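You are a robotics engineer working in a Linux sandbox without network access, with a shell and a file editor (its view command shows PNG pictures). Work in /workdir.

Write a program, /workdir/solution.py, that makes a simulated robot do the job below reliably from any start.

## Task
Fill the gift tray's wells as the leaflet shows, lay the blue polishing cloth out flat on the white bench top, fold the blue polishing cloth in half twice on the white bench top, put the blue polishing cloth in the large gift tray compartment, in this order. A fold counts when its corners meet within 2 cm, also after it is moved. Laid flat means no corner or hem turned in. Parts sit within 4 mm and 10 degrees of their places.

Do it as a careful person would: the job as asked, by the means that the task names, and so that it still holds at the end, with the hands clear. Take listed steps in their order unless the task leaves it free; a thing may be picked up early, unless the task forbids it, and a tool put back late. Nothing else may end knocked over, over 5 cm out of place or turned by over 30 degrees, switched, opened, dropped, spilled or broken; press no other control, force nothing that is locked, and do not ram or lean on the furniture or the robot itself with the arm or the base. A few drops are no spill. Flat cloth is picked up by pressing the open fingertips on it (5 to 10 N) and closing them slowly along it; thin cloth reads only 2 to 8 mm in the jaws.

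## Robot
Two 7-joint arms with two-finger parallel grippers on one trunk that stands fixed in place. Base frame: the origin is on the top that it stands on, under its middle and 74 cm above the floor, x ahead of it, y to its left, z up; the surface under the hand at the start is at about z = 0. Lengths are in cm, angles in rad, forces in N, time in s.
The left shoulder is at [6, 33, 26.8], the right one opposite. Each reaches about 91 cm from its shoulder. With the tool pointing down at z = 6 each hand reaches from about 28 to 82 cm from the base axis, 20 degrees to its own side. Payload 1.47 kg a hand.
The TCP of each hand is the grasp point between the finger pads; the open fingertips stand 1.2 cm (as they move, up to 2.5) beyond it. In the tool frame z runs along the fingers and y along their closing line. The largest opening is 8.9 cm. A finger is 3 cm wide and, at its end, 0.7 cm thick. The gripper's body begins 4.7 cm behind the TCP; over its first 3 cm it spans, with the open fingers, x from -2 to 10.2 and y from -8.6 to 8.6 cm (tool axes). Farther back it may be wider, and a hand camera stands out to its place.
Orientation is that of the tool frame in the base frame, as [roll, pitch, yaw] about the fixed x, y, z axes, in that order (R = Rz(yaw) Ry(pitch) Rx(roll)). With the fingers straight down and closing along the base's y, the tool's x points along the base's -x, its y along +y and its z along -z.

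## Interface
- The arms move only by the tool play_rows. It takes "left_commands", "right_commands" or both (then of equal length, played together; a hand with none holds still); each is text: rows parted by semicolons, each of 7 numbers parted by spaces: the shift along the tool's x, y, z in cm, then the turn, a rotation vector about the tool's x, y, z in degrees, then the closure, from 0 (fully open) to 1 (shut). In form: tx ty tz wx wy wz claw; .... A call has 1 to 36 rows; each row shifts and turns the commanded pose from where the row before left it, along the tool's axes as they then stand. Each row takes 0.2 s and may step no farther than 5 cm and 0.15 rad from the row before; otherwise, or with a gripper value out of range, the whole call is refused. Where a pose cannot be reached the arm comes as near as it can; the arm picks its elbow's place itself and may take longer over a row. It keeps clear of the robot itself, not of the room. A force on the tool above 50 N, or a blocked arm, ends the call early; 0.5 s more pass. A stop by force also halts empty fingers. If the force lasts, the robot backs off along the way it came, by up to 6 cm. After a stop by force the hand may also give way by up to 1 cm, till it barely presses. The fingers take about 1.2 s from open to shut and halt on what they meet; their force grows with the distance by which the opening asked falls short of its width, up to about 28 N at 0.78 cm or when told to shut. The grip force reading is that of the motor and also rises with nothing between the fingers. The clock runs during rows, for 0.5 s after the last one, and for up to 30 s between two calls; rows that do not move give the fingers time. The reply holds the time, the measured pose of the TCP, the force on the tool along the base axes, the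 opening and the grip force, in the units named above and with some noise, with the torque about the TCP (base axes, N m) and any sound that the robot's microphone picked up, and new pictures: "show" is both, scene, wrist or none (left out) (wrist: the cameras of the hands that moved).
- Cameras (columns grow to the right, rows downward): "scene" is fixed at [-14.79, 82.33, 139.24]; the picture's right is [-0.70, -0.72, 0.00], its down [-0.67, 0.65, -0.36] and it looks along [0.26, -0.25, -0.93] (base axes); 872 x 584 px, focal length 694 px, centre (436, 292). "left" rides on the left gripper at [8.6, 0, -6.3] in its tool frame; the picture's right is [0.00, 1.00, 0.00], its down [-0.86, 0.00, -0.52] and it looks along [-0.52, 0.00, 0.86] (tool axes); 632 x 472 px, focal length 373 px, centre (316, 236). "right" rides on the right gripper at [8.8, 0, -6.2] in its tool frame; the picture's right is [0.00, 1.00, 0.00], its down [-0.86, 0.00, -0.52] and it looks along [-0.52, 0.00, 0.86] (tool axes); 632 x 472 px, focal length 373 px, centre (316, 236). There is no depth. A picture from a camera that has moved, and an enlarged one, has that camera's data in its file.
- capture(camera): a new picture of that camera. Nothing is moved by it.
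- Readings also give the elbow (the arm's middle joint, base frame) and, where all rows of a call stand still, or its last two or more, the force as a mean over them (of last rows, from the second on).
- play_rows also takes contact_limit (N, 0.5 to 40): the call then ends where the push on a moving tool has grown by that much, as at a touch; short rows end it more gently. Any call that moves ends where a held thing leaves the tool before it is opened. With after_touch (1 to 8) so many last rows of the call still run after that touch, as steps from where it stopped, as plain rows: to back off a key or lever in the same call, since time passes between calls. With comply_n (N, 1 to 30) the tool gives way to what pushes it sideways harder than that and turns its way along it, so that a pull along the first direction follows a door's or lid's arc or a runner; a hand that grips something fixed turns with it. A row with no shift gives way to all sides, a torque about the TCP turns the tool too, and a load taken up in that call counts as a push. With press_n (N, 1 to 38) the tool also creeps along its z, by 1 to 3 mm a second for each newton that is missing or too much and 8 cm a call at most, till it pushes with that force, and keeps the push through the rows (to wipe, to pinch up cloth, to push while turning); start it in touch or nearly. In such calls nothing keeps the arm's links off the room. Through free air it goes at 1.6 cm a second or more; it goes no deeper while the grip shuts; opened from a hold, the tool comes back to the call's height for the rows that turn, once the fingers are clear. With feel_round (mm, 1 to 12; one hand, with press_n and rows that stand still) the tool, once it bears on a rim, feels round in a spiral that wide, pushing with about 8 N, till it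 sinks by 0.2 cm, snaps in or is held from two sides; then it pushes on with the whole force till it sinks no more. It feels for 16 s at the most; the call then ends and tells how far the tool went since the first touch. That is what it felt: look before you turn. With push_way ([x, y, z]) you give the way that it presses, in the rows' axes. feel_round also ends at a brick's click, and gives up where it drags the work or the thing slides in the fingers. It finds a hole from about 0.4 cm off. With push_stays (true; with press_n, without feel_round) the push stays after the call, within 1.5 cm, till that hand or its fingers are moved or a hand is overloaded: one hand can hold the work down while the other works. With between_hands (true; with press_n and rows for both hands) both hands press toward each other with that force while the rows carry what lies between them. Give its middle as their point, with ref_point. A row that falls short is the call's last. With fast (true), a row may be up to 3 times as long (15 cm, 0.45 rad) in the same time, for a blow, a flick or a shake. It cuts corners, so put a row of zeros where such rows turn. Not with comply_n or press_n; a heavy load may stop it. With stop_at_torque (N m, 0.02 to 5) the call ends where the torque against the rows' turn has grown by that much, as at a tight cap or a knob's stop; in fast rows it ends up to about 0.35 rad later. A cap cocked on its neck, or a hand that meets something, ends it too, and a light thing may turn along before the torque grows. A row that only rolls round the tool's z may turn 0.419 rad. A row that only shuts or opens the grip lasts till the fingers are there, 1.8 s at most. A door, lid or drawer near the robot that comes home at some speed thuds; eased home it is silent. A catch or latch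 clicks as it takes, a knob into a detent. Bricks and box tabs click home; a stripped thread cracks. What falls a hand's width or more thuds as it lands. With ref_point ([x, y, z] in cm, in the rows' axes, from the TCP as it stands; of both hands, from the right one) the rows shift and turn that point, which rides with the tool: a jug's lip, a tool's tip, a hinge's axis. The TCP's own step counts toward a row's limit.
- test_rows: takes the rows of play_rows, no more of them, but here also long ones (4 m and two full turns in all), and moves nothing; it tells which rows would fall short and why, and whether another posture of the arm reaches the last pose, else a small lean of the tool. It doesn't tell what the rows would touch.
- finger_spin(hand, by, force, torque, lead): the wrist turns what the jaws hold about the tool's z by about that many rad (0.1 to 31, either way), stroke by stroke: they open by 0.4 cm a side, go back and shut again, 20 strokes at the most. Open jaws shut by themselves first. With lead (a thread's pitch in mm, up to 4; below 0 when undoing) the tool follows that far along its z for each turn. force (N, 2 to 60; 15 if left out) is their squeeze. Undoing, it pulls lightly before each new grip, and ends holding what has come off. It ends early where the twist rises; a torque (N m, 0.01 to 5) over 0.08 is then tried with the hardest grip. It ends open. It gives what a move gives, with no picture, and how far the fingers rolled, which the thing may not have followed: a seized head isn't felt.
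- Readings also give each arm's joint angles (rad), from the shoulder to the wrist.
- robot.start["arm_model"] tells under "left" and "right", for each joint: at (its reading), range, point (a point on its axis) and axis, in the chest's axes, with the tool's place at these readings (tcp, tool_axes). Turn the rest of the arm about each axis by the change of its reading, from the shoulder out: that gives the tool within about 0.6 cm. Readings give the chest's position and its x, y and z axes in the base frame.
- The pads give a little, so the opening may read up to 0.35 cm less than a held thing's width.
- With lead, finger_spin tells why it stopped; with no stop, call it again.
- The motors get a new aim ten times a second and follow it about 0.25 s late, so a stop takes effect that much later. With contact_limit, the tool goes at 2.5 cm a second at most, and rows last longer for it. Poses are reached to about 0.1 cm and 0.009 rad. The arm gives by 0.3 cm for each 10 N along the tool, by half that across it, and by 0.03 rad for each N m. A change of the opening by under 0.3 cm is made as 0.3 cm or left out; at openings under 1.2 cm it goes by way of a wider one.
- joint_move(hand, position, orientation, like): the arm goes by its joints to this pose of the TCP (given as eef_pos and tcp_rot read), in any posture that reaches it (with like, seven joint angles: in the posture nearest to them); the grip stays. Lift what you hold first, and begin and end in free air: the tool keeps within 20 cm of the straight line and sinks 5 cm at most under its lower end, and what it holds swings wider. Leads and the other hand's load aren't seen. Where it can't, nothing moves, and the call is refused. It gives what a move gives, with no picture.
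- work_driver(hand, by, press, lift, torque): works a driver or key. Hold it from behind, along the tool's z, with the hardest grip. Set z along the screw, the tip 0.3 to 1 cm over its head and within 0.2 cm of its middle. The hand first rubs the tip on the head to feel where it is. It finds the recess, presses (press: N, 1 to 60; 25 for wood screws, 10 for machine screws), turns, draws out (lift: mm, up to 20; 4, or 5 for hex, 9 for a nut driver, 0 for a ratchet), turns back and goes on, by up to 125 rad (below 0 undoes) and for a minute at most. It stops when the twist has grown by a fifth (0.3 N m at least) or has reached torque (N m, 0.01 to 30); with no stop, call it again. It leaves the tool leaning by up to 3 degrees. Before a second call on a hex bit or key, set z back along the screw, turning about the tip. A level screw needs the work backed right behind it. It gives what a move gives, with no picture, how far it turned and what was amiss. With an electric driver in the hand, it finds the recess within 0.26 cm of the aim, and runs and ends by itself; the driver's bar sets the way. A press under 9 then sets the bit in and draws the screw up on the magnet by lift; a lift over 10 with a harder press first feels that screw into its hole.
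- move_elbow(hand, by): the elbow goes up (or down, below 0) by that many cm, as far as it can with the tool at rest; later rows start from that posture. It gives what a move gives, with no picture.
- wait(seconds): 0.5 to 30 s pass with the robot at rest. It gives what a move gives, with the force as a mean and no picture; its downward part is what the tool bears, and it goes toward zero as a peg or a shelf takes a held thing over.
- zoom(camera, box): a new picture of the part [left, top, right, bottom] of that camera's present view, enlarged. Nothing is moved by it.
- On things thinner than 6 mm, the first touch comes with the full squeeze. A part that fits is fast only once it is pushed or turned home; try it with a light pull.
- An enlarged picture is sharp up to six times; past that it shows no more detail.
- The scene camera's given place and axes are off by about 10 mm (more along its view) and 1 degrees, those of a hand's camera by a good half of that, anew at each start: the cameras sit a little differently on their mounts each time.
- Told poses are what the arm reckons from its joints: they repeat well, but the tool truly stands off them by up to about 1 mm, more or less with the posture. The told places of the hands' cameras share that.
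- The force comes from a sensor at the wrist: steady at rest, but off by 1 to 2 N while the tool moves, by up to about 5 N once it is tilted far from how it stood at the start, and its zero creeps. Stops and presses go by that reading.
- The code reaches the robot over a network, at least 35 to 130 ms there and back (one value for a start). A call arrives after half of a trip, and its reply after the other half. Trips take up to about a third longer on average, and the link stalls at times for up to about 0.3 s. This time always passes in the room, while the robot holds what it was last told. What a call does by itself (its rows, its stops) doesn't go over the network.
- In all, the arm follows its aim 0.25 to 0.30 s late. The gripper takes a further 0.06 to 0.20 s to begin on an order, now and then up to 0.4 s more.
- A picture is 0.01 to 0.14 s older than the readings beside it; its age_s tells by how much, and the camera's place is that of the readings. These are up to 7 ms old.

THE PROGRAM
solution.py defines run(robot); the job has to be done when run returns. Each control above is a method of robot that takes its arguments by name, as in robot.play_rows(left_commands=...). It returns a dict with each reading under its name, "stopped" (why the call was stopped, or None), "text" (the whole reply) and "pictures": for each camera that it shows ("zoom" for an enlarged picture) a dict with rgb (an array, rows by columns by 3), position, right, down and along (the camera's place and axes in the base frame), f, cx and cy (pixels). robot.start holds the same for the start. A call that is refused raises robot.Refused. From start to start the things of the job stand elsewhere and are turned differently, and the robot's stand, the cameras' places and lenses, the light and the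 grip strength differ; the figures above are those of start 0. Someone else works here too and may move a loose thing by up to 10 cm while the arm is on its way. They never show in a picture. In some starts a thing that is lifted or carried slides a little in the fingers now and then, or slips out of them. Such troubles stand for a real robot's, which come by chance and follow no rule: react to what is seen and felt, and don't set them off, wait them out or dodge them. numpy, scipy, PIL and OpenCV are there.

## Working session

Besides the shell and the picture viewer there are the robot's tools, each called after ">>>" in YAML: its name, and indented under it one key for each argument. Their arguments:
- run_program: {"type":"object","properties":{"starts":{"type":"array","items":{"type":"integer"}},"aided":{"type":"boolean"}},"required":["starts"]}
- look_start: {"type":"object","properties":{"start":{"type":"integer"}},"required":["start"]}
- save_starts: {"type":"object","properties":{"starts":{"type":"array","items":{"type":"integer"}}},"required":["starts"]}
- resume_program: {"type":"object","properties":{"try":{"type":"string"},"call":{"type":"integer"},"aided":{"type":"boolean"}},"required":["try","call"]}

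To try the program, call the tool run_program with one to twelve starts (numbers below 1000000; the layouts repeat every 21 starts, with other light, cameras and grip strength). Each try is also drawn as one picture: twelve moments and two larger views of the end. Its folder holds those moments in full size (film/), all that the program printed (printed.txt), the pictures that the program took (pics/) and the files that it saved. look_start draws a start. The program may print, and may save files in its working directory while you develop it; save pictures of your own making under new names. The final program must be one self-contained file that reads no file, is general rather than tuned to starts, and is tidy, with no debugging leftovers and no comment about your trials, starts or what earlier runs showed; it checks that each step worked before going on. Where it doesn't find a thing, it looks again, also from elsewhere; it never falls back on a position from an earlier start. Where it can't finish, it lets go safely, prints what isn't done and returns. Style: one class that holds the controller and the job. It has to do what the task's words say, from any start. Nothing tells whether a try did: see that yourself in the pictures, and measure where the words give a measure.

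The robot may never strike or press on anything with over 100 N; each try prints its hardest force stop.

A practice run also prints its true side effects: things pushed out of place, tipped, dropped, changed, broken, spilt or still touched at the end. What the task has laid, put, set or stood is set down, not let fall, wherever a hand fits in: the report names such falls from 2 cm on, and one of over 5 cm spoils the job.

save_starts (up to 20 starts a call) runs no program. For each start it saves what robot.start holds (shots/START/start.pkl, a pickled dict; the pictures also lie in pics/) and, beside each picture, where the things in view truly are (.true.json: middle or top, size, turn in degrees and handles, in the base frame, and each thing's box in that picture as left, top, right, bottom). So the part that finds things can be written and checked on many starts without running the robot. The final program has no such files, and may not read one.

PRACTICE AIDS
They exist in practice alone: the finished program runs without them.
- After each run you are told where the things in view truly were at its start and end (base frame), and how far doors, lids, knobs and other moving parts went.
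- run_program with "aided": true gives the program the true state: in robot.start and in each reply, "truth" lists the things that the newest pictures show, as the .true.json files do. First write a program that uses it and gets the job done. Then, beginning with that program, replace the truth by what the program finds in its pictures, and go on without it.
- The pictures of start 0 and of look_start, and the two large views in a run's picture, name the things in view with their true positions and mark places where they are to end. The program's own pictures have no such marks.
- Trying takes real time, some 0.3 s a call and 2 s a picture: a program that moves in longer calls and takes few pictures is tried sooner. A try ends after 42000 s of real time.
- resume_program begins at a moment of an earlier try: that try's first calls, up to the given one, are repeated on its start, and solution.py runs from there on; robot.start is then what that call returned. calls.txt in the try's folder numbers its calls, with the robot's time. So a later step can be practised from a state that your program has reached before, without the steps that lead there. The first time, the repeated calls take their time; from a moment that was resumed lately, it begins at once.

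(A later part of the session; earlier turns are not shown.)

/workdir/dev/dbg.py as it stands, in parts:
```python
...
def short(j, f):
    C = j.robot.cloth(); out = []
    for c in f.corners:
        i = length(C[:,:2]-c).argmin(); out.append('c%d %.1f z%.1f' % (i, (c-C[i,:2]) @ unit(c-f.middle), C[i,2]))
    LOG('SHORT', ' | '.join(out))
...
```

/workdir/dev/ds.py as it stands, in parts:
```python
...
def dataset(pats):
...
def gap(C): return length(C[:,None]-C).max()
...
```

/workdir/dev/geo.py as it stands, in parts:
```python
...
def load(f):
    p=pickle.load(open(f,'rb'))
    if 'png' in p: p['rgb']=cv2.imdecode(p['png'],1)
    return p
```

```bash
cd /workdir && cat dev/gs.py dev/ds.py dev/rs.py; cat tmp/t34.py
```

```text
exec(open('/workdir/dev/ds.py').read())
# gap story of each fold
np.set_printoptions(precision=1,floatmode='fixed',sign=' ')
for r in dataset(sys.argv[1:]):
    def d(C,h): return np.r_[turned((C[0]-C[1])[:2],-h)[::-1],turned((C[3]-C[2])[:2],-h)[::-1]][[0,2,1,3]]
    f=frame_of(shape(r.flat_f)); s=f'{r.name:8}{r.par} k{np.diff(length(f.corners[:2]-f.corners[2:]))[0]:4.1f}'
    if hasattr(r,'laid'): s+=f' laid{d(r.laid,-24)}'
    if hasattr(r,'bench'): s+=f' bench{d(r.bench,90)*[1,-1,1,1]} pair{(r.bench[2:].mean(0)-r.bench[:2].mean(0))} G{gap(r.bench):.1f}'
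    for k in ('edge2','tray'):
        if hasattr(r,k): s+=f' {gap(getattr(r,k)):.1f}'
    print(s)
exec(open('/workdir/dev/off.py').read())
import re,json
def dataset(pats):
  R=[]
  for f in sorted(sum([glob.glob(f'/workdir/runs/{a}/log.txt') for a in pats],[])):
    L=open(f).read().split('\n'); who=''; r=None; last=None; cap=None
    for l in L:
        if l.startswith('#'):
            who=l
            if ' cap ' in l: cap=f[:-7]+'c%03d.pkl'%int(l.split()[0][1:])
            m=re.search(r' ([lr]) \[([^\]]*)\]',l)
            if m and r is not None:
                p=np.array([float(x) for x in m[2].split()]); p[:3]+=fingertip(0.2)*axes_of(p)[:,2]
                if 'fold_lengthwise>pinch' in l: r['pinch'+m[1]]=p
                if 'fold_across>take_overhang>grip' in l: r['grip']=p; r['gw']=float(l.split('w=')[1].split(',')[0]); r['ngrip']=r.get('ngrip',0)+1
                if 'fold_across>steer' in l: r['end']=p; r['endcall']=int(l.split()[0][1:])
                if 'lay_in_tray' in l: r['stow']=1
        if l.startswith('SHORT'):
            o=[int(x) for x in re.findall(r'c(\d)',l)]; o=[o[i] for i in (2,1,0,3)]
            sh=np.array([float(x) for x in re.findall(r'c\d (\S+)',l)])[[2,1,0,3]]
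            r=dict(name=f.split('runs/')[-1][:-8].replace('start',''),order=o,par=''.join('hs'[i%2] for i in o),flat=last[o],flat_f=cap,short=sh); R.append(r)
        if l.startswith('CLOTH'):
            last=np.array(json.loads(l[6:].split(' open')[0]))
            if r is None: continue
            k=None
            if 'spread_cloth' in who: r=None; continue
            if 'fold_lengthwise' in who: k='lifted' if 'lifted' not in r else 'laid'
            elif 'fold_across>steer' in who: k='held'
            elif 'fold_across>slip_off' in who: k='freed'
            elif 'slide_to' in who: k='edge2' if 'held' in r else 'edge1'
            elif 'see_folded' in who: k='tray' if 'stow' in r else 'bench' if 'held' in r else 'strip'
            if k: r[k]=last[r['order']]; r[k+'_f']=cap
  return [SimpleNamespace(**r) for r in R]
def gap(C): return length(C[:,None]-C).max()
def rt(C,a=0):
    d=turned(C[:,:2]-C[:,:2].mean(0),-a-45); return d[:,0],-d[:,1]
def modes(C,a=0):
    r,t=rt(C,a); M=np.array([[1,-1,1,-1],[-1,-1,1,1],[1,-1,-1,1]])/2; return np.r_[M@t,M@r]
COL=[(0,0,255),(0,200,0),(255,0,255),(0,255,255)]
def crop(f,C,mid,half,px=320,z=0.3,text=''):
    j,v=restore(f); m=(np.arange(px)+.5)/px*2*half-half
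    P_=np.dstack([mid[0]-m[:,None]+0*m, mid[1]-m[None]+0*m[:,None]])
    im=sample(v,v.rgb[...,::-1],at_height(P_,z)); im=(255*(im/im.max())**0.8).astype(np.uint8).copy()
    for c,col in zip(C,COL):
        q=to_level(v,to_pixels(v,c[None]),z)[0]; cv2.circle(im,(int((mid[1]-q[1]+half)/2/half*px),int((mid[0]-q[0]+half)/2/half*px)),2,col,-1)
    cv2.putText(im,text,(3,16),0,0.55,(0,0,255),2); return im
def rawcrop(f,C,size=260,px=320,text=''):
    j,v=restore(f); Q=to_pixels(v,C); q0=np.round(Q.mean(0)); k=px/size
    im=cv2.resize(cv2.getRectSubPix(v.rgb[...,::-1].copy(),(size,size),tuple(q0-.5)),(px,px),interpolation=cv2.INTER_CUBIC); im=(255*(im/im.max())**0.8).astype(np.uint8)
    for q,col in zip(Q,COL): cv2.circle(im,tuple(((q-q0+size/2)*k).astype(int)),2,col,-1)
    cv2.putText(im,text,(3,16),0,0.55,(0,0,255),2); return im
def shape(f):
    j,v=restore(f); cells,places=cloth_cells(v)
    return shape_of(largest_patch(cv2.morphologyEx(np.uint8(cells>0),cv2.MORPH_OPEN,np.ones((3,3)))),places)
import glob,re,sys
# round by round: O/L, true openness, hem strokes, corner looks
for pat in sys.argv[1:]:
  for f in sorted(glob.glob(f'/workdir/runs/{pat}/log.txt')):
    out=[]; who=''; fresh=False; hs=False
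    for l in open(f):
        if l.startswith('#'):
            who=l
            if 'draw_out>bite>pinch' in l: out.append('| O'); fresh=True
            if re.search('lay_again>bite>pinch l|lay_again>.*pinch l',l): out.append('| L'); fresh=True
            if 'fold_lengthwise>pinch l' in l: out.append('| FOLD')
            if 'lay_in_tray>take' in l and out[-1]!='TRAY': out.append('TRAY')
        if l.startswith('CLOTH') and 'take_trailing' not in who and (fresh or hs): out.append('%d%%'%(100*float(l.split('open ')[1].split()[0]))); fresh=hs=False
        if l.startswith('SMOOTH'):
            a=int(l.split()[1])
            if a%90: out.append('s')
            elif not hs: out.append({0:'hF',90:'hL',-90:'hR'}.get(a,'hN')); hs=True
        if l.startswith('UNCURL'): out.append('u')
        if l.startswith('CORNER'):
            w=l.split(); tag={'45':'fl','-45':'fr','135':'nl','-135':'nr'}.get(w[1],'?')
            if len(w)>6 and int(w[6][1])%2: tag=tag.upper()
            out.append((tag if out[-1] not in 'su' else '')+'%.1f/%.1f'%(float(w[3]),max(0,float(w[5]))))
        if 'RAISE' in l and out: out.append('!'+('NR' if 'no room' in l else l.split('RAISE ')[1][:22].replace(' ','_')))
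        if 'bite False' in l: out.append('miss')
    print(f.split('start')[-1][:-8],' '.join(out).replace('0.','.'))
exec(open('/workdir/dev/ds.py').read())
R=pickle.load(open('tmp/folds.pkl','rb')); out=[]; E={}; ims=[]
for r in R:
    f=frame_of(r.S['edge1'],0); xy=f.corners[0]
    lo=stacked_tips(restore(r.edge1_f)[1],xy); up=stacked_tips(restore(r.bench_f)[1],xy)
    e=gap(np.vstack([lo,up])); m=r.edge1[:2,:2].mean(0)
    if gap(r.edge1[:2])<2.2:
      for k,v in dict(mix=(f.tips[0]+xy)/2,mean=lo.mean(0),two=(lo[0]+lo[length(lo-lo[0]).argmax()])/2,mid=(lo.min(0)+lo.max(0))/2,mix2=(lo.mean(0)+xy)/2).items(): E.setdefault(k,[]).append(v-m)
    out.append((e,'%s lo %.1f(%.1f) up %.1f all %.1f 2D %.1f 3D %.1f fin %.1f'%(r.name,gap(lo),gap(r.edge1[:2,:2]),gap(up),e,gap(r.bench[:,:2]),gap(r.bench),gap(r.tray) if hasattr(r,'tray') else 0)))
out=[o[1].ljust(62) for o in sorted(out)]
for a,b in zip(out[:26],out[26:]): print(a,b)
for k,v in E.items(): print(k,np.mean(v,0),np.std(v,0))
```

```bash
cd /workdir && python3 dev/rs.py '146_*'; cat > tmp/t40.py <<'EOF'
exec(open('/workdir/dev/ds.py').read())
np.set_printoptions(precision=1,floatmode='fixed',sign=' ')
for f in sorted(glob.glob('runs/%s/log.txt'%sys.argv[1])):
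    for l in open(f):
        if ' cap ' in l: cap=f[:-7]+'c%03d.pkl'%int(l.split()[0][1:])
        if l.startswith('SHORT'): o=[int(x) for x in re.findall(r'c(\d)',l)]; o=[o[i] for i in (2,1,0,3)]
        if l.startswith('STACK'):
            d=pickle.load(open(cap,'rb')); C=np.array([t for t in d['truth'] if 'polishing' in t['name']][0]['own_corners'])[o]
            xy=np.array([float(x) for x in l.split('[')[2].split(']')[0].split()])
            print(f[5:-8],l.split()[1],'true %.1f'%gap(C),(C-[*xy,0]).ravel())
EOF
python3 tmp/t40.py '146_*'
```

```text
146_start112 1.19 true 1.0 [ 0.4 -0.1  0.1  0.3  0.0  0.1  1.2 -0.2  0.4  1.0 -0.4  0.5]
146_start113 1.29 true 1.3 [ 0.5  0.6  0.1  0.4  0.6  0.4  1.3  0.6  1.1  1.1  0.3  0.9]
146_start114 1.65 true 1.3 [ 0.6 -0.7  0.1  0.4  0.3  0.4  1.7  0.0  0.3  1.1 -0.1  1.1]
146_start114 1.95 true 2.0 [ 1.1 -0.7  0.2  1.0  0.4  0.1  1.2 -0.2  0.8  1.1 -1.0  1.5]
146_start114 0.84 true 1.6 [-0.3 -0.7  0.1  0.6  0.3  0.2  0.8  0.4  0.2  0.5  0.4  1.0]
146_start115 0.60 true 0.8 [ 0.4 -0.0  0.1  0.4  0.1  0.2  0.7  0.1  0.7  0.3  0.4  0.8]
146_start116 0.67 true 1.0 [ 0.4  0.3  0.2  0.7 -0.2  0.2  0.8 -0.5  0.7  0.6 -0.2  0.7]
146_start117 1.61 true 1.6 [-0.2  0.0  0.1  0.3  0.0  0.1  0.7  0.2  0.8  1.3  0.0  0.6]
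146_start117 0.96 true 1.7 [ 0.5 -0.9  0.2  0.4  0.3  0.1  0.6  0.7  0.4  0.2  0.3  1.4]
146_start118 3.60 true 3.7 [-1.8 -1.9  0.2  0.7  0.1  0.4  0.7  0.1  1.1  1.7 -3.1  0.5]
146_start119 1.90 true 1.9 [-0.1  0.3  0.3  0.5  0.4  0.5  0.8 -0.0  0.5  1.1 -0.8  1.2]
146_start119 1.30 true 1.8 [ 0.8 -0.5  0.1  0.4  0.4  0.1  1.2  0.6  0.1  0.4  0.3  1.7]
146_start120 0.92 true 2.1 [ 0.3  0.2  0.5 -0.9 -0.7  0.7  0.8  0.6  0.5  0.6  0.4  0.7]
146_start121 1.70 true 1.2 [ 0.4 -0.2  0.1 -0.2 -0.2  0.2  0.8  0.1  0.8  0.6 -0.3  0.7]
146_start121 0.56 true 1.4 [ 0.1 -0.9  0.1  0.3  0.2  0.1  0.5  0.3  0.1  0.4  0.3  0.8]
146_start122 1.66 true 1.4 [-0.1 -0.1  0.1  0.5  0.3  0.1  0.9 -0.1  1.0  0.9 -0.9  0.7]
146_start123 1.10 true 0.8 [ 0.4 -0.2  0.1  0.4  0.4  0.5  0.9 -0.1  0.5  0.5 -0.4  0.6]Traceback (most recent call last):
  File "/workdir/dev/rs.py", line 22, in <module>
    out.append((tag if out[-1] not in 'su' else '')+'%.1f/%.1f'%(float(w[3]),max(0,float(w[5]))))
                       ~~~^^^^
IndexError: list index out of range
```

```bash
cd /workdir && sed -i "s/'draw_out>bite>pinch' in l/('draw_out>bite>pinch' in l or 'take_tip>bite>pinch' in l)/" dev/rs.py && python3 dev/rs.py '146_*'
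```

```text
112 | O 98% FL.2/.0 fr.2/.1 nl.1/.0 NR.3/.1 | FOLD TRAY
113 | O 95% FL1.1/.3 s 1.1/.3 fr.8/.8 u -.2/1.0 | L 92% hF 92% fl.5/.7 FR.4/.7 | L 98% FL.1/.1 fr.4/.8 nl.5/.1 NR.4/.4 | FOLD TRAY
114 | O 96% FL1.1/.4 s 1.1/.4 fr-.1/.4 | L 97% fl.2/.0 FR.7/.6 NL1.0/.6 s .5/.6 nr.3/1.0 u .2/1.3 u .1/.8 | FOLD !the_cloth's_corners_do | O !NR 82% !NR s !NR s s s s !NR s s s !NR ?1.1/.4 hL 92% ?.6/.5 !NR !NR !NR !NR !NR ?.6/.5 !NR !NR !NR !NR !NR ?.6/.7 !NR | O 72% | L 76% | L 96% fl.2/.0 FR.6/.8 NL1.6/1.2 s .8/.8 u 1.7/2.0 | L 98% FL.3/.6 fr.1/.0 nl.2/.4 NR.4/.3 | FOLD !the_cloth's_corners_do | O !NR 36% | O !NR 30% | O 94% FL.5/.5 fr.3/.7 nl.1/.0 NR.1/.9 | FOLD TRAY
115 | O 97% FL.8/.2 fr.3/.0 | L 97% fl.2/.3 FR.3/.0 NL.8/.6 | L 98% FL.5/.7 fr.6/.7 nl.3/.0 NR.3/.0 | FOLD TRAY
116 | O miss !NR 33% !NR !NR !NR | O !stopped_in_row_4_(left 33% !NR | O 91% !NR !NR fl.4/.8 FR.4/.2 | L 83% hF 83% hL 90% FL.8/.3 fr.4/.0 | L 96% fl.7/1.0 u .3/.0 FR.5/.8 NL1.3/.0 s 1.4/.0 | L 98% FL.6/.7 fr.3/.2 nl.3/.1 NR1.0/.4 s !NR | L 96% fl.7/.8 u .4/.0 FR.4/.8 NL.8/.0 | L 99% FL.9/.2 s .9/.2 fr.1/.0 | L 99% fl.3/1.0 FR.5/.8 NL2.1/.1 s 1.8/.0 s 1.7/.0 | L 99% FL.5/.5 fr.3/.0 nl.3/.0 NR1.3/.6 s !NR | L 99% fl.2/.6 FR.5/.8 NL.8/.0 | L 99% FL.5/.6 fr.4/.0 nl.1/.0 NR1.4/.4 s !NR | O 98% FL.4/.7 fr1.3/.7 s .6/.0 nl.8/.0 | L 97% fl-.0/.4 FR.5/.7 | L 94% FL.5/.7 !NR nl-.1/.0 NR.3/.0 | L 96% fl.3/.6 FR.6/1.0 | L 98% FL.5/.7 fr.1/.0 nl.1/.0 NR.4/.0 | FOLD TRAY
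117 | O 99% FL.5/.8 fr.5/.0 nl.4/.0 NR.5/.4 | FOLD !the_cloth's_corners_do | O 97% FL.7/.2 fr1.5/1.0 s 1.0/1.2 u 1.5/1.4 | L 99% fl.6/.8 FR.4/.7 NL.5/.5 nr.0/.0 | FOLD TRAY
118 | O 95% FL.6/.9 fr.3/.0 nl.3/.0 NR.3/.2 | FOLD !the_cloth's_middle_cou FL.6/1.0 fr.3/.0 | L 98% fl.5/.8 FR.6/.6 NL1.2/.4 s 1.2/.3 | L 97% FL.6/.8 fr.3/.0 nl.7/1.1 u 1.5/.0 !the_right_hand_fell_sh hL 92% hL 93% FL.7/1.0 u .8/1.7 fr.4/.0 | O 86% !NR hF 86% FL.5/.1 fr.7/.7 | L 92% hR 91% fl.0/.0 FR.7/.5 !NR fl.0/.0 FR.6/.2 !NR fl.0/.0 FR.6/.6 | O !NR 39% !NR !NR !NR !NR !NR | O miss 69% | L 91% hL 92% fl.4/.4 FR.5/.9 | L 93% FL1.8/1.3 s 1.9/1.1 u .5/.0 fr.3/.8 | L 97% fl-.0/.3 FR.3/1.4 NL.5/.4 nr-.0/.0 | FOLD !stopped_in_row_16_(lef | L 50% | L 98% FL.4/.7 fr.2/.5 nl.0/.3 NR1.3/.6 s !NR | L 98% fl.2/.3 FR.7/1.1 u 1.7/1.6 | L 98% FL.5/.7 fr.3/.6 nl.1/.0 NR.7/.4 | FOLD !the_cloth's_corners_do | O 49% | L 96% fl.4/.5 FR.7/1.1 u 1.2/1.8 | L 97% FL.4/.5 fr.2/.6 | L 99% fl.3/.4 FR1.5/1.3 s 1.8/1.6 u 1.2/1.9 u 2.0/2.8 | L 98% FL.3/.3 fr.2/.5 nl.3/.0 NR1.9/.7 s !NR | L 98% fl.3/.4 FR1.4/1.9 s 1.6/1.7 u 1.0/2.1 u .7/2.1 u 1.4/1.2 | L 97% FL.4/.7 fr.2/.4 nl.3/.0 NR2.4/.9 s !NR | L !the_cloth_couldn't_be_ !the_cloth_couldn't_be_
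119 | O !NR 46% | O 78% hF !NR !NR !NR !NR 78% FL1.3/.7 s 1.4/.9 u .5/.7 fr.2/.7 | L 98% fl.5/.0 FR.8/.7 NL1.4/.0 s 1.3/.0 | L 99% FL1.4/1.4 s 1.3/1.5 u .3/.2 fr.4/.8 nl.4/.6 NR.6/.0 | FOLD !the_cloth's_corners_do | O !NR 18% | O 95% FL.2/.1 fr.1/.0 | L 97% fl.2/.5 FR.3/.5 NL.2/.8 nr.1/.6 | FOLD TRAY
120 | O !stopped_in_row_19_(rig 32% !NR !NR !NR | O miss !NR 67% | L 88% hF !NR 96% fl.0/.0 FR1.2/.8 u 1.4/.9 | L 97% FL1.3/1.4 u .3/.1 fr.6/.9 | L 90% hF 99% fl.5/.0 FR.6/1.9 u .6/2.0 | L 91% hF 91% FL.4/.9 fr.4/.4 | L 89% hF !NR !NR 91% hF !NR !NR 98% fl.0/.0 FR1.7/1.2 s 2.0/1.4 u .6/.8 NL.9/.2 s .9/.2 | L 91% hF !NR 91% FL1.1/.8 u .2/.5 fr.4/.7 | L 89% hF !NR !NR 98% fl.1/.0 FR.8/1.0 u .8/1.6 | L miss 97% fl.1/.0 FR1.8/1.7 s -.8/.0 | L !stopped_in_row_3_(left 97% !NR FR.4/.9 | O 77% | L 82% hF !NR !NR !NR !NR 90% !NR !NR !NR !NR hF 90% FL1.3/3.4 u 1.0/.4 s .3/.3 fr.0/.1 | L 87% !NR !NR !NR !NR hF 93% !NR !NR fl.3/.7 FR1.3/3.9 u .3/.0 | L 92% !NR hF 91% FL1.6/1.2 s 1.6/1.4 u 1.0/1.1 u 1.0/2.3 fr.2/.6 | L 90% hF !NR !NR 98% fl.1/.0 FR.6/1.6 u 1.6/.8 | L 94% hF 94% FL1.0/1.8 u .2/.7 fr.3/.7 | L 93% hF 97% fl.6/1.1 FR.4/1.0 NL.2/.0 nr.3/.0 | FOLD TRAY
121 | O 97% FL.5/.5 fr.6/.0 nl.4/.9 u .5/.0 NR.3/.0 | FOLD !the_cloth's_corners_do | O 40% | O miss !NR 42% | O 84% hF 86% hL 85% hR 90% FL1.0/.7 s 1.1/1.0 u .3/.5 fr.4/.0 | L 97% fl.3/.7 FR.4/.6 NL1.0/.6 s 1.0/.6 | L 96% FL1.2/1.0 u .3/.6 fr.5/.2 nl.0/.6 NR.5/.4 | FOLD TRAY
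122 | O 66% | L 70% | L 97% FL.4/.5 fr-.1/.0 nl.2/.0 NR.4/.2 | FOLD !the_cloth's_corners_do | O 43% | O 84% !NR !NR !NR hL 84% hR 88% FL.3/1.3 fr.1/.2 | L 87% hF !NR 89% !NR hF 89% hL 90% hR 92% fl.6/.8 FR.6/1.4 u 1.3/.7 | L 97% FL1.1/.5 s 1.0/.5 fr.2/.2 | L 96% fl.5/.1 FR.5/.6 NL1.2/.3 s 1.9/.3
123 | O 92% hF 94% FL.4/.3 fr-.1/.0 | L 98% fl.3/.8 FR1.3/1.1 u .4/.6 NL.3/.1 nr.2/.4 | FOLD TRAY
```

```bash
cd /workdir && cl() { sed 's/\[[0-9]*s t=[0-9]*\]//; s/M=\[[^]]*\]//; s/  */ /g' | cut -c1-210; }; grep -B12 "^FAIL" runs/146_start122/log.txt | cl; echo; grep -B14 -A3 "RAISE stopped in row 16" runs/146_start118/log.txt | cl; echo;  grep -B14 -A1 "RAISE the cloth's middle" runs/146_start118/log.txt | cl; echo; grep -B4 -A1 "RAISE the right hand fell" runs/146_start118/log.txt | cl
```

```text
#785 __exit__>hand_at>steer l [ 33.31 26.47 7.42 -159.8 -0.69 18.04] z=7.42 F=[ 0.2 -0.2 -0.4] w=1.27,g=0.1 q3,7=0.3,-0.1
#786 go_home>travel>move l [ 32.03 57.89 24.05 -134.79 0.02 -0.27] z=24.05 F=[ 0.2 -0.2 -0.4] w=1.27,g=0.1 q3,7=0.0,0.0
#787 look_from>travel>move l [ 31.72 22.21 44.11 -114.05 -9.08 -18.91] z=44.11 F=[ 0.2 -0.4 -0.5] w=8.87,g=0.1 q3,7=0.7,1.0
#789 cap left work>pack_cloth>spread_cloth>see_cloth>look_from>look
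CLOTH [[13.8, 22.3, 0.3], [39.4, 9.6, 0.7], [52.0, 34.9, 0.1], [26.9, 46.5, 0.1]] open 0.97 top 1.0
#790 go_home>travel>move l [ 32.21 57.82 24. -134.91 0.06 0.19] z=24.0 F=[ 0.3 -0.2 -0.4] w=8.87,g=0.1 q3,7=0.0,0.0
#791 touch_down>travel>move l [ 27. 46.97 6.76 -162.81 -0.19 0.04] z=6.76 F=[ 0.3 -0.2 -0.2] w=4.59,g=0.1 q3,7=0.0,-0.3
#792 touch_down>travel>move r [ 15.29 21.77 7.51 -92.14 9. -5. ] z=7.51 F=[-1.3 0.4 0.3] w=4.59,g=0.1 q3,7=0.2,-0.3
 !! right hand OOR: row 8 (row 8: the arm would meet the other arm; short by 1.1 cm and 0.017 rad)
#793 lay_again>bite>touch_down l [ 27.11 46.77 6.19 -162.81 0.19 0.15] z=6.19 F=[ 0.1 -0.1 -0.5] w=4.59,g=0.1 q3,7=0.8,-0.7
#793 lay_again>bite>touch_down r [ 15.37 21.76 7.57 -92.13 9. -5.06] z=7.57 F=[-0.9 0.8 0.5] w=4.59,g=0.0 q3,7=0.2,-0.3
 !! right hand OOR: row 1 (row 1: the arm would meet the other arm; short by 1.5 cm and 0.035 rad)
FAIL Traceback (most recent call last):

#1037 pack_cloth>fold_lengthwise>pinch r [ 31.11 15.54 2.6 -111.93 -0.11 -0.82] z=2.6 F=[-0.6 -0.2 7. ] w=0.26,g=4.4 q3,7=0.1,-0.0
#1038 fold_lengthwise>steer l [ 42.93 33.78 12.27 -113.88 2.1 4.52] z=12.27 F=[ 0.1 -0.6 1.4] w=0.23,g=3.0 q3,7=0.5,0.9
#1038 fold_lengthwise>steer r [ 33.55 12.73 11.96 -114.28 -1.79 -3.91] z=11.96 F=[ 0.5 0. -0.8] w=0.2,g=27.6 q3,7=0.1,-0.1
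#1039 cap left pack_cloth>fold_lengthwise>steer
#1040 cap right pack_cloth>fold_lengthwise>steer
CLOTH [[26.6, 12.7, 0.1], [38.7, 7.4, 1.4], [49.8, 33.6, 0.6], [38.9, 38.7, 0.4]] open 0.45 top 11.3
#1041 fold_lengthwise>steer l [ 30.31 40.03 3.52 -113.66 -11.19 23.61] z=3.52 F=[ 0.9 -0.8 2.6] w=0.23,g=2.8 q3,7=-0.0,-0.1
#1041 fold_lengthwise>steer r [ 20.68 18.28 3.45 -114.13 -25.34 -7.69] z=3.45 F=[ 0.2 -0.4 0.6] w=0.2,g=28.0 q3,7=-0.0,1.0
#1042 cap left pack_cloth>fold_lengthwise>steer
#1043 cap right pack_cloth>fold_lengthwise>steer
CLOTH [[30.5, 10.6, 0.9], [31.0, 11.2, 2.1], [43.5, 36.3, 1.0], [42.4, 36.8, 0.1]] open 0.46 top 3.2
#1044 fold_lengthwise>slip_off l [ 27.49 41.39 8.44 -113.64 -11.14 23.71] z=8.44 F=[ 0.9 -0.5 2.3] w=1.85,g=0.0 q3,7=0.7,-0.2
#1044 fold_lengthwise>slip_off r [ 17.75 19.58 8.42 -114.13 -25.31 -7.77] z=8.42 F=[ 0.2 -0.4 -0.5] w=1.82,g=0.0 q3,7=0.0,0.9
 !! stopped in row 16 (left hand): the arm was blocked (arm near the other arm); the commanded pose is now the measured one
 !! RAISE stopped in row 16 (left hand): the arm was blocked (arm near the other arm); the commanded pose is now the measured one pack_cloth><lambda>>fold_lengthwise>slip_off>follow
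#1045 go_home>travel>move r [ 26.97 -4.05 25.94 -120.01 -0.08 -0.09] z=25.94 F=[ 0.1 0.2 -0.3] w=1.82,g=0.1 q3,7=-0.2,-0.0
#1046 go_home>travel>move l [ 31.93 57.96 24.04 -134.79 -0.23 -0.1 ] z=24.04 F=[-0.7 -1. 1.5] w=1.85,g=0.1 q3,7=0.7,-0.3
#1047 work>pack_cloth>spread_cloth>stand_back>go_home l [ 32.06 58.01 23.94 -135.02 -0.02 -0.15] z=23.94 F=[-0.7 -0.6 1.7] w=1.85,g=0.0 q3,7=-0.0,0.0

#266 go_home>travel>move l [ 32.13 57.86 23.99 -135.19 -0.19 -0.06] z=23.99 F=[-0.2 -0.7 0.1] w=8.88,g=0.0 q3,7=-0.1,0.1
FRAME area 0.98 mid [34.45 24.69] h -23 sides [28.91 29.26 28.27 27.41] skew 0.4 stray 0.8 blunt [0.25 0.46 0.52 0.81]
CLOTH [[42.2, 5.5, 0.1], [52.2, 32.3, 1.1], [28.0, 42.3, 0.1], [16.0, 17.3, 0.3]] open 0.95 top 1.9
SHORT c1 0.5 z1.1 | c0 -0.0 z0.1 | c3 0.3 z0.3 | c2 1.0 z0.1
#267 touch_down>travel>move l [ 39.6 36.53 6.97 -112.62 -0.15 0.18] z=6.97 F=[-0.1 -0.7 0.6] w=3.99,g=0.0 q3,7=0.4,1.0
#268 touch_down>travel>move r [ 29.62 12.83 6.97 -112.51 0.1 0.15] z=6.97 F=[0.4 0.8 0.8] w=3.96,g=0.0 q3,7=0.1,-0.0
#269 pack_cloth>fold_lengthwise>touch_down l [ 39.6 36.37 3.27 -112.73 -0.15 0.19] z=3.27 F=[-0.4 -0.7 0.3] w=3.99,g=0.0 q3,7=0.4,1.1
#269 pack_cloth>fold_lengthwise>touch_down r [ 29.65 12.82 3.29 -113.02 -0.01 -0.12] z=3.29 F=[0.6 0.5 0.4] w=3.96,g=0.2 q3,7=0.1,-0.0
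#270 pack_cloth>fold_lengthwise>touch_down l [ 39.51 36.44 2.54 -112.62 0.25 -0.23] z=2.54 F=[-0.3 -0.4 1.6] w=3.99,g=0.1 q3,7=0.4,1.1
#270 pack_cloth>fold_lengthwise>touch_down r [ 29.67 12.86 2.56 -112.51 -0.07 -0.1 ] z=2.56 F=[0.2 0.6 1.3] w=3.96,g=0.1 q3,7=0.1,-0.0
#271 pack_cloth>fold_lengthwise>pinch l [ 39.76 36.5 2.74 -112.68 0.08 -0.04] z=2.74 F=[-0.8 0.4 8.7] w=0.59,g=17.7 q3,7=0.4,1.1
#271 pack_cloth>fold_lengthwise>pinch r [ 29.8 13.03 2.59 -112.51 -0.28 -0.44] z=2.59 F=[1.4 0.9 7.9] w=0.26,g=3.2 q3,7=0.1,-0.0
#272 work>pack_cloth>fold_lengthwise l [ 39.67 36.45 2.45 -112.51 0.04 -0.14] z=2.45 F=[-0.5 -0.6 7.8] w=4.22,g=0.4 q3,7=0.4,1.1
#272 work>pack_cloth>fold_lengthwise r [ 29.72 12.97 2.41 -112.62 0.23 -0.28] z=2.41 F=[-0.1 -0.5 7.3] w=4.49,g=0.6 q3,7=0.1,-0.0
 !! RAISE the cloth's middle couldn't be pinched into a single pleat run>work>pack_cloth><lambda>>fold_lengthwise
#273 stand_back>lift_off>steer l [ 39.27 37.11 7.05 -112.63 -5.57 16.7 ] z=7.05 F=[ 0.8 -0.5 0.7] w=4.52,g=0.0 q3,7=0.2,0.4

#448 go_home>travel>move l [ 31.98 57.96 23.81 -135.02 -0.27 0.11] z=23.81 F=[-0.9 -1. 0.4] w=8.88,g=0.0 q3,7=-0.2,0.1
#449 touch_down>travel>move l [ 27. 47.29 6.91 -166.08 -0.22 -0.08] z=6.91 F=[-0.9 -0.6 0.4] w=4.59,g=0.0 q3,7=-0.2,-0.3
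#450 touch_down>travel>move r [ 16.13 21.74 8.15 -92.63 8.32 -4.12] z=8.15 F=[1.1 0.2 0. ] w=4.59,g=0.0 q3,7=0.2,-0.3
 !! right hand OOR: row 8 (row 8: the arm would meet the other arm; short by 2.8 cm and 0.035 rad)
 !! RAISE the right hand fell short of its goal bite>touch_down>travel>move>follow
#451 go_home>travel>move r [ 26.95 -4.2 25.9 -120.18 0.31 -0.45] z=25.9 F=[1. 0.5 0.3] w=4.59,g=0.1 q3,7=0.0,-0.1
```

```bash
cd /workdir && grep -h "RAISE no room\|RAISE no clear" runs/146_*/log.txt runs/136_*/log.txt | sed 's/.*RAISE//' | sort | uniq -c | sort -rn
```

```text
    300  no room for the left hand draw_out>bite>touch_down>best_way
     54  no room for the left hand finish_off>smooth_hems>__enter__>hand_at>best_way
     12  no room for the left hand take_tip>bite>touch_down>best_way
      6  no room for the left hand take_trailing_corner>bite>touch_down>best_way
      6  no room for the left hand sharpen>_smooth>stroke_out>stroke>best_way
      6  no room for the left hand finish_off>sharpen>__enter__>hand_at>best_way
      4  no room for the left hand lay_again>bite>touch_down>best_way
      2  no room for the right hand take_trailing_corner>bite>touch_down>best_way
      2  no room for the right hand open_out>lay_by_hem>lay_edge>stroke>best_way
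      2  no room for the right hand finish_off>smooth_hems>__enter__>hand_at>best_way
      1  no room for the right hand lay_again>bite>touch_down>best_way
      1  no room for the left hand smooth_hems>_smooth>stroke_out>stroke>best_way
```

```bash
cd /workdir && grep -h "^CORNER\|^FRAME\|RAISE\|SMOOTH" runs/146_start116/log.txt | sed 's/  */ /g; s/sides.*skew/skew/; s/blunt.*//' | uniq | cut -c1-70 | sed -n 22,110p | paste - - | column -t -s$'\t'
```

```text
bash: column: command not found
```

```bash
cd /workdir && grep -h "^CORNER\|^FRAME\|RAISE\|SMOOTH" runs/146_start116/log.txt | sed 's/  */ /g; s/sides.*skew/skew/; s/blunt.*//' | uniq | cut -c1-62 | sed -n 22,104p | paste - - 
```

```text
FRAME area 0.92 mid [38.88 27.55] h -31 skew 1.5 stray 1.4 	FRAME area 1.00 mid [34.42 25.41] h -25 skew 0.5 stray 1.3 
CORNER 45 lack 0.65 h 1.0 c2 in 0.7 lat 0.2 z 1.1	CORNER 45 lack 0.30 h -0.0 c2 in 0.4 lat 0.2 z 0.2
CORNER -45 lack 0.47 h 0.8 c1 in 0.5 lat -0.2 z 1.0	FRAME area 1.00 mid [34.56 25.5 ] h -25 skew 0.4 stray 1.3 
CORNER 135 lack 1.29 h -0.0 c3 in 1.2 lat 0.5 z 0.1	SMOOTH 135 1.3
CORNER 135 lack 1.36 h -0.0 c3 in 1.3 lat 0.4 z 0.1	FRAME area 1.02 mid [34.49 25.18] h -24 skew 0.8 stray 0.9 
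CORNER 45 lack 0.59 h 0.7 c3 in 0.7 lat 0.0 z 0.7	CORNER -45 lack 0.34 h 0.2 c0 in 0.4 lat 0.3 z 0.4
FRAME area 1.02 mid [34.46 25.16] h -24 skew 0.7 stray 0.9 	CORNER 135 lack 0.34 h 0.1 c2 in 0.3 lat -0.3 z 0.1
CORNER -135 lack 1.01 h 0.4 c1 in 0.9 lat -0.1 z 0.1	SMOOTH -135 1.0
 !! RAISE no room for the left hand sharpen>_smooth>stroke_out	FRAME area 0.99 mid [34.45 25.66] h -25 skew 0.0 stray 1.3 
CORNER 45 lack 0.74 h 0.8 c2 in 1.0 lat 0.7 z 1.1	CORNER 45 lack 0.41 h -0.2 c2 in 0.8 lat 0.3 z 1.0
CORNER -45 lack 0.43 h 0.8 c1 in 0.5 lat -0.1 z 1.1	FRAME area 0.99 mid [34.52 25.62] h -25 skew 0.8 stray 1.3 
CORNER 135 lack 0.75 h -0.3 c3 in 0.7 lat 0.2 z 0.1	FRAME area 1.02 mid [34. 25.38] h -24 skew 0.8 stray 0.9 
CORNER 45 lack 0.93 h 0.2 c3 in 1.0 lat -0.2 z 0.3	SMOOTH 45 0.9
CORNER 45 lack 0.91 h 0.2 c3 in 1.0 lat -0.2 z 0.3	CORNER -45 lack 0.08 h -0.1 c0 in 0.1 lat -0.2 z 0.1
FRAME area 1.02 mid [33.87 25.03] h -23 skew 0.7 stray 1.8 	CORNER 45 lack 0.27 h 1.0 c2 in 0.3 lat -0.1 z 1.0
CORNER -45 lack 0.49 h 0.8 c1 in 0.6 lat -0.1 z 1.0	FRAME area 1.02 mid [33.84 24.98] h -23 skew 0.6 stray 1.8 
CORNER 135 lack 2.10 h 0.1 c3 in 2.0 lat 0.4 z 0.1	SMOOTH 135 2.1
CORNER 135 lack 1.80 h -0.1 c3 in 1.6 lat 0.3 z 0.1	SMOOTH 135 1.8
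CORNER 135 lack 1.68 h -0.3 c3 in 1.7 lat 0.2 z 0.1	FRAME area 1.03 mid [33.95 25.56] h -24 skew 0.3 stray 1.0 
CORNER 45 lack 0.54 h 0.5 c3 in 0.8 lat -0.3 z 0.8	CORNER -45 lack 0.29 h -0.1 c0 in 0.3 lat -0.2 z 0.1
FRAME area 1.03 mid [33.97 25.58] h -24 skew 0.3 stray 1.0 	CORNER 135 lack 0.28 h -0.1 c2 in 0.2 lat -0.1 z 0.1
CORNER -135 lack 1.34 h 0.6 c1 in 1.9 lat -0.2 z 0.1	SMOOTH -135 1.3
 !! RAISE no room for the left hand sharpen>_smooth>stroke_out	FRAME area 1.02 mid [34. 25.05] h -23 skew 0.3 stray 1.2 
CORNER 45 lack 0.20 h 0.6 c2 in 0.4 lat -0.2 z 0.7	CORNER -45 lack 0.53 h 0.8 c1 in 0.6 lat 0.0 z 1.0
FRAME area 1.02 mid [34.03 25.02] h -23 skew 0.2 stray 1.2 	CORNER 135 lack 0.76 h -0.0 c3 in 0.7 lat 0.6 z 0.2
FRAME area 1.03 mid [34. 25.35] h -25 skew 1.0 stray 1.0 	CORNER 45 lack 0.50 h 0.6 c3 in 0.6 lat -0.2 z 0.7
CORNER -45 lack 0.37 h 0.0 c0 in 0.4 lat 0.0 z 0.2	FRAME area 1.03 mid [34.02 25.34] h -25 skew 0.9 stray 0.9 
CORNER 135 lack 0.15 h -0.2 c2 in 0.0 lat 0.1 z 0.1	CORNER -135 lack 1.35 h 0.4 c1 in 1.3 lat -0.1 z 0.1
SMOOTH -135 1.3	 !! RAISE no room for the left hand sharpen>_smooth>stroke_out
FRAME area 1.02 mid [36.52 24.96] h -23 skew 0.3 stray 1.4 	CORNER 45 lack 0.42 h 0.7 c3 in 0.5 lat -0.3 z 0.7
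CORNER -45 lack 1.26 h 0.7 c0 in 1.6 lat -0.6 z 0.1	SMOOTH -45 1.3
CORNER -45 lack 0.60 h 0.0 c0 in 0.6 lat -0.1 z 0.1	FRAME area 1.02 mid [36.49 25. ] h -23 skew 0.5 stray 1.1 
CORNER 135 lack 0.82 h 0.0 c2 in 0.7 lat -0.3 z 0.1	FRAME area 1.01 mid [34.78 26.27] h -27 skew 1.5 stray 1.1 
CORNER 45 lack -0.01 h 0.4 c2 in 0.0 lat 0.0 z 0.6	CORNER -45 lack 0.51 h 0.7 c1 in 0.7 lat 0.0 z 1.0
FRAME area 1.00 mid [34.84 26.24] h -26 skew 1.7 stray 0.9 	FRAME area 0.98 mid [35.5 23.38] h -17 skew 2.4 stray 0.7 
CORNER 45 lack 0.53 h 0.7 c3 in 0.6 lat -0.2 z 0.8	 !! RAISE no room for the left hand finish_off>sharpen>__enter
FRAME area 0.97 mid [35.51 23.39] h -17 skew 2.4 stray 0.7 	CORNER 135 lack -0.14 h -0.1 c2 in -0.3 lat 0.1 z 0.1
CORNER -135 lack 0.32 h -0.1 c1 in 0.3 lat -0.3 z 0.1	FRAME area 0.97 mid [35.46 23.41] h -17 skew 2.5 stray 0.7 
FRAME area 1.00 mid [34.33 25.95] h -25 skew 1.4 stray 1.2 	CORNER 45 lack 0.30 h 0.6 c2 in 0.4 lat -0.1 z 0.7
CORNER -45 lack 0.58 h 1.0 c1 in 0.6 lat 0.1 z 1.0	FRAME area 1.00 mid [34.34 25.95] h -25 skew 1.6 stray 1.3 
FRAME area 1.01 mid [35.16 23.58] h -19 skew 1.2 stray 0.6 	CORNER 45 lack 0.53 h 0.7 c3 in 0.7 lat -0.3 z 0.8
CORNER -45 lack 0.15 h -0.1 c0 in 0.1 lat 0.5 z 0.1	
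```

```bash
cd /workdir && cat > tmp/t41.py <<'EOF'
exec(open('/workdir/dev/ds.py').read())
np.set_printoptions(precision=1,floatmode='fixed',sign=' ')
R=[r for r in dataset(['101_*','105_*','117_*','125_*','136_*','146_*']) if hasattr(r,'edge1')]
rows=[]
for r in R:
    pair=[gap(r.edge1[:2]),gap(r.edge1[2:])]
    g=lambda C,b: gap(np.r_[C[:2],C[2:]-np.r_[(C[2:]-C[:2]).mean(0)[:2]-b,0]])
    rows.append((r.short.max(),f"{r.name:8}{r.par} sh{r.short} z{r.flat[:,2]} pairs{np.array(pair)}"+(f" ideal {g(r.tray,(r.tray[2:]-r.tray[:2]).mean(0)[:2]*0):.1f} tray {gap(r.tray):.1f}" if hasattr(r,'tray') else '')))
for _,s in sorted(rows): print(s.replace('0.','.').replace('  ',' '))
EOF
python3 tmp/t41.py
```

```text
136_99 shsh sh[ .1 -.5 .3 .3] z[ .6 .7 .1 .1] pairs[ 1.7 .5] ideal .7 tray .7
146_112 shsh sh[ .1 .1 .2 .3] z[ .1 .3 .3 .1] pairs[ .4 .4] ideal .7 tray .9
146_117 shsh sh[-.1 .2 .3 .2] z[ .5 .1 .7 .1] pairs[ .5 1.8]
105_79 shsh sh[-.0 .4 .3 .4] z[ .1 1.6 .7 .2] pairs[ 1.3 1.6] ideal 1.4 tray 1.5
117_89 shsh sh[ .4 -.2 .4 -.0] z[ .6 .7 .3 .3] pairs[ 1.3 1.4] ideal 1.5 tray 1.6
117_91 shsh sh[-.1 .4 .1 .2] z[ .5 .1 .5 .2] pairs[ .6 1.9] ideal 1.0 tray 1.8
117_92 shsh sh[ .1 .1 .3 .4] z[ .1 .3 .9 .6] pairs[ .6 1.7] ideal 1.4 tray 1.4
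136_106 shsh sh[-.1 .3 .4 .0] z[ .2 .8 .1 .2] pairs[ 1.1 1.2] ideal 1.0 tray 1.1
146_113 shsh sh[ .3 -.1 -.0 .4] z[ .6 1.1 .4 .3] pairs[ 1.5 .7] ideal .8 tray 1.0
146_122 shsh sh[-.0 -.0 .3 .4] z[ .5 .2 .8 .1] pairs[ .7 1.9]
105_75 hshs sh[ .0 .4 .0 .5] z[ .3 .6 .3 .2] pairs[ .6 .8] ideal 1.6 tray 1.6
105_82 shsh sh[ .0 .2 .2 .5] z[ .7 .6 .5 .1] pairs[ .9 2.2] ideal 1.3 tray 1.5
105_85 shsh sh[-.2 -.2 .5 .3] z[ .5 .1 .8 .2] pairs[ .8 2.4] ideal 2.6 tray 2.6
117_98 shsh sh[-.0 .5 .3 .2] z[ .5 .1 .7 .1] pairs[ 1.2 2.3] ideal 2.4 tray 2.7
136_100 shsh sh[ .1 .0 .5 .2] z[ .4 .1 .7 .4] pairs[ 1.1 2.1] ideal 1.1 tray 2.0
136_111 shsh sh[-.2 -.0 .5 .0] z[ .2 .1 .8 .1] pairs[ .4 1.7] ideal 1.1 tray 1.0
146_119 shsh sh[-.1 .3 .3 .5] z[ .1 1.1 .4 .9] pairs[ .9 1.4]
146_123 hshs sh[-.5 .5 .3 .1] z[ .4 1.1 .8 .1] pairs[ 1.1 1.1] ideal .7 tray .9
105_84 shsh sh[ .1 -.4 .4 .6] z[ .7 .1 .7 .4] pairs[ .6 1.7] ideal .9 tray 1.5
117_93 hshs sh[-.1 .1 .6 .1] z[ .1 .1 1.0 .7] pairs[ 1.3 1.7] ideal 1.4 tray 1.7
117_94 shsh sh[ .1 .2 .4 .6] z[ .5 .4 .1 .2] pairs[ .8 1.8] ideal 1.1 tray 1.2
136_103 shsh sh[-.0 .2 .6 .1] z[ .4 .2 .7 .1] pairs[ .6 1.8] ideal 1.0 tray 1.9
136_104 hshs sh[ .1 .6 -.1 -.1] z[ .1 1.0 .7 .7] pairs[ 2.5 4.5] ideal 1.4 tray 13.6
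136_107 shsh sh[ .1 .0 .6 -.1] z[ .3 .1 .8 1.0] pairs[ .1 1.9] ideal 1.3 tray 2.1
136_109 hshs sh[ .1 .6 .3 .6] z[ .1 .2 1.4 .6] pairs[ 1.1 1.8] ideal 1.2 tray 2.3
146_114 shsh sh[ .2 -.3 .6 .2] z[ .1 .1 .9 .4] pairs[ 1.4 1.7]
146_115 shsh sh[ .1 .0 .6 .5] z[ .1 1.1 .8 .1] pairs[ 1.1 .9] ideal .8 tray 1.0
146_116 shsh sh[ .1 .2 .6 -.0] z[ .1 .1 .8 .1] pairs[ .5 1.0] ideal .7 tray 1.1
146_117 hshs sh[-.3 .4 .6 .4] z[ .1 .8 .9 .6] pairs[ 1.3 2.1] ideal 1.2 tray 2.0
146_119 hshs sh[-.3 .6 -.1 .1] z[ .8 .8 .7 .9] pairs[ 1.5 2.1] ideal 1.5 tray 2.2
105_86 shsh sh[ .1 -.1 .1 .7] z[ .3 .6 .7 .1] pairs[ 1.0 1.3] ideal 1.7 tray 1.7
117_87 shsh sh[ .0 .3 .7 .6] z[ .1 .1 .3 .5] pairs[ .2 .6] ideal 1.0 tray 1.6
117_90 hshs sh[ .7 -.1 -.3 -.3] z[ .1 .9 .1 .1] pairs[ 2.1 1.0] ideal 1.6 tray 3.5
136_102 hshs sh[ .3 .7 -.2 .2] z[ 1.2 .8 1.0 .6] pairs[ 2.0 1.7] ideal 1.3 tray 1.7
136_105 shsh sh[ .3 .7 .3 .7] z[ .9 .9 1.7 .1] pairs[ 1.2 2.2] ideal .7 tray .9
146_114 shsh sh[-.0 .0 .7 -.3] z[ .8 .8 .8 .1] pairs[ 1.5 .8] ideal 1.4 tray 1.8
146_121 shsh sh[ .5 .7 .4 .2] z[ .6 .3 .8 .9] pairs[ 1.4 1.7] ideal .8 tray 1.6
117_92 hshs sh[ .7 .1 .8 .3] z[ .1 .5 1.2 .1] pairs[ .8 1.6]
117_95 shsh sh[-.1 .8 .5 .5] z[ .2 .1 .1 .7] pairs[ .4 1.4] ideal 1.4 tray 2.3
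146_114 hshs sh[ .4 .8 .1 .5] z[ 1.0 .9 .1 .7] pairs[ 1.3 .8]
146_121 shsh sh[-.2 .3 .8 .5] z[ .1 .1 .7 .1] pairs[ .7 1.5]
117_88 hshs sh[ .1 .2 .3 .9] z[ .1 .4 .5 .8] pairs[ .9 1.6] ideal 2.1 tray 2.2
105_76 shsh sh[-.1 .2 1.0 .9] z[ .1 .1 .1 .5] pairs[ .9 1.8] ideal 1.2 tray 1.3
117_97 shsh sh[ .2 .1 .7 1.2] z[ .1 .1 .9 1.0] pairs[ 1.3 2.9] ideal 1.4 tray 1.4
136_108 shsh sh[ .0 .5 1.3 .5] z[ .6 1.1 .8 .1] pairs[ 1.3 1.4] ideal 1.0 tray 1.5
105_81 shsh sh[ .1 1.6 .5 -.1] z[ .7 1.0 .8 .1] pairs[ 1.3 2.0] ideal 2.1 tray 2.1
105_80 shsh sh[ .1 -.1 .4 1.8] z[ .1 .1 .7 .1] pairs[ 1.3 .9] ideal .7 tray 1.1
146_120 hshs sh[-.4 2.3 .2 .1] z[ .1 2.3 1.3 .1] pairs[ 2.8 .8] ideal 1.8 tray 2.1
146_118 shsh sh[ 2.4 -.0 .3 .7] z[ .1 .9 .8 .1] pairs[ 2.8 3.6]
```

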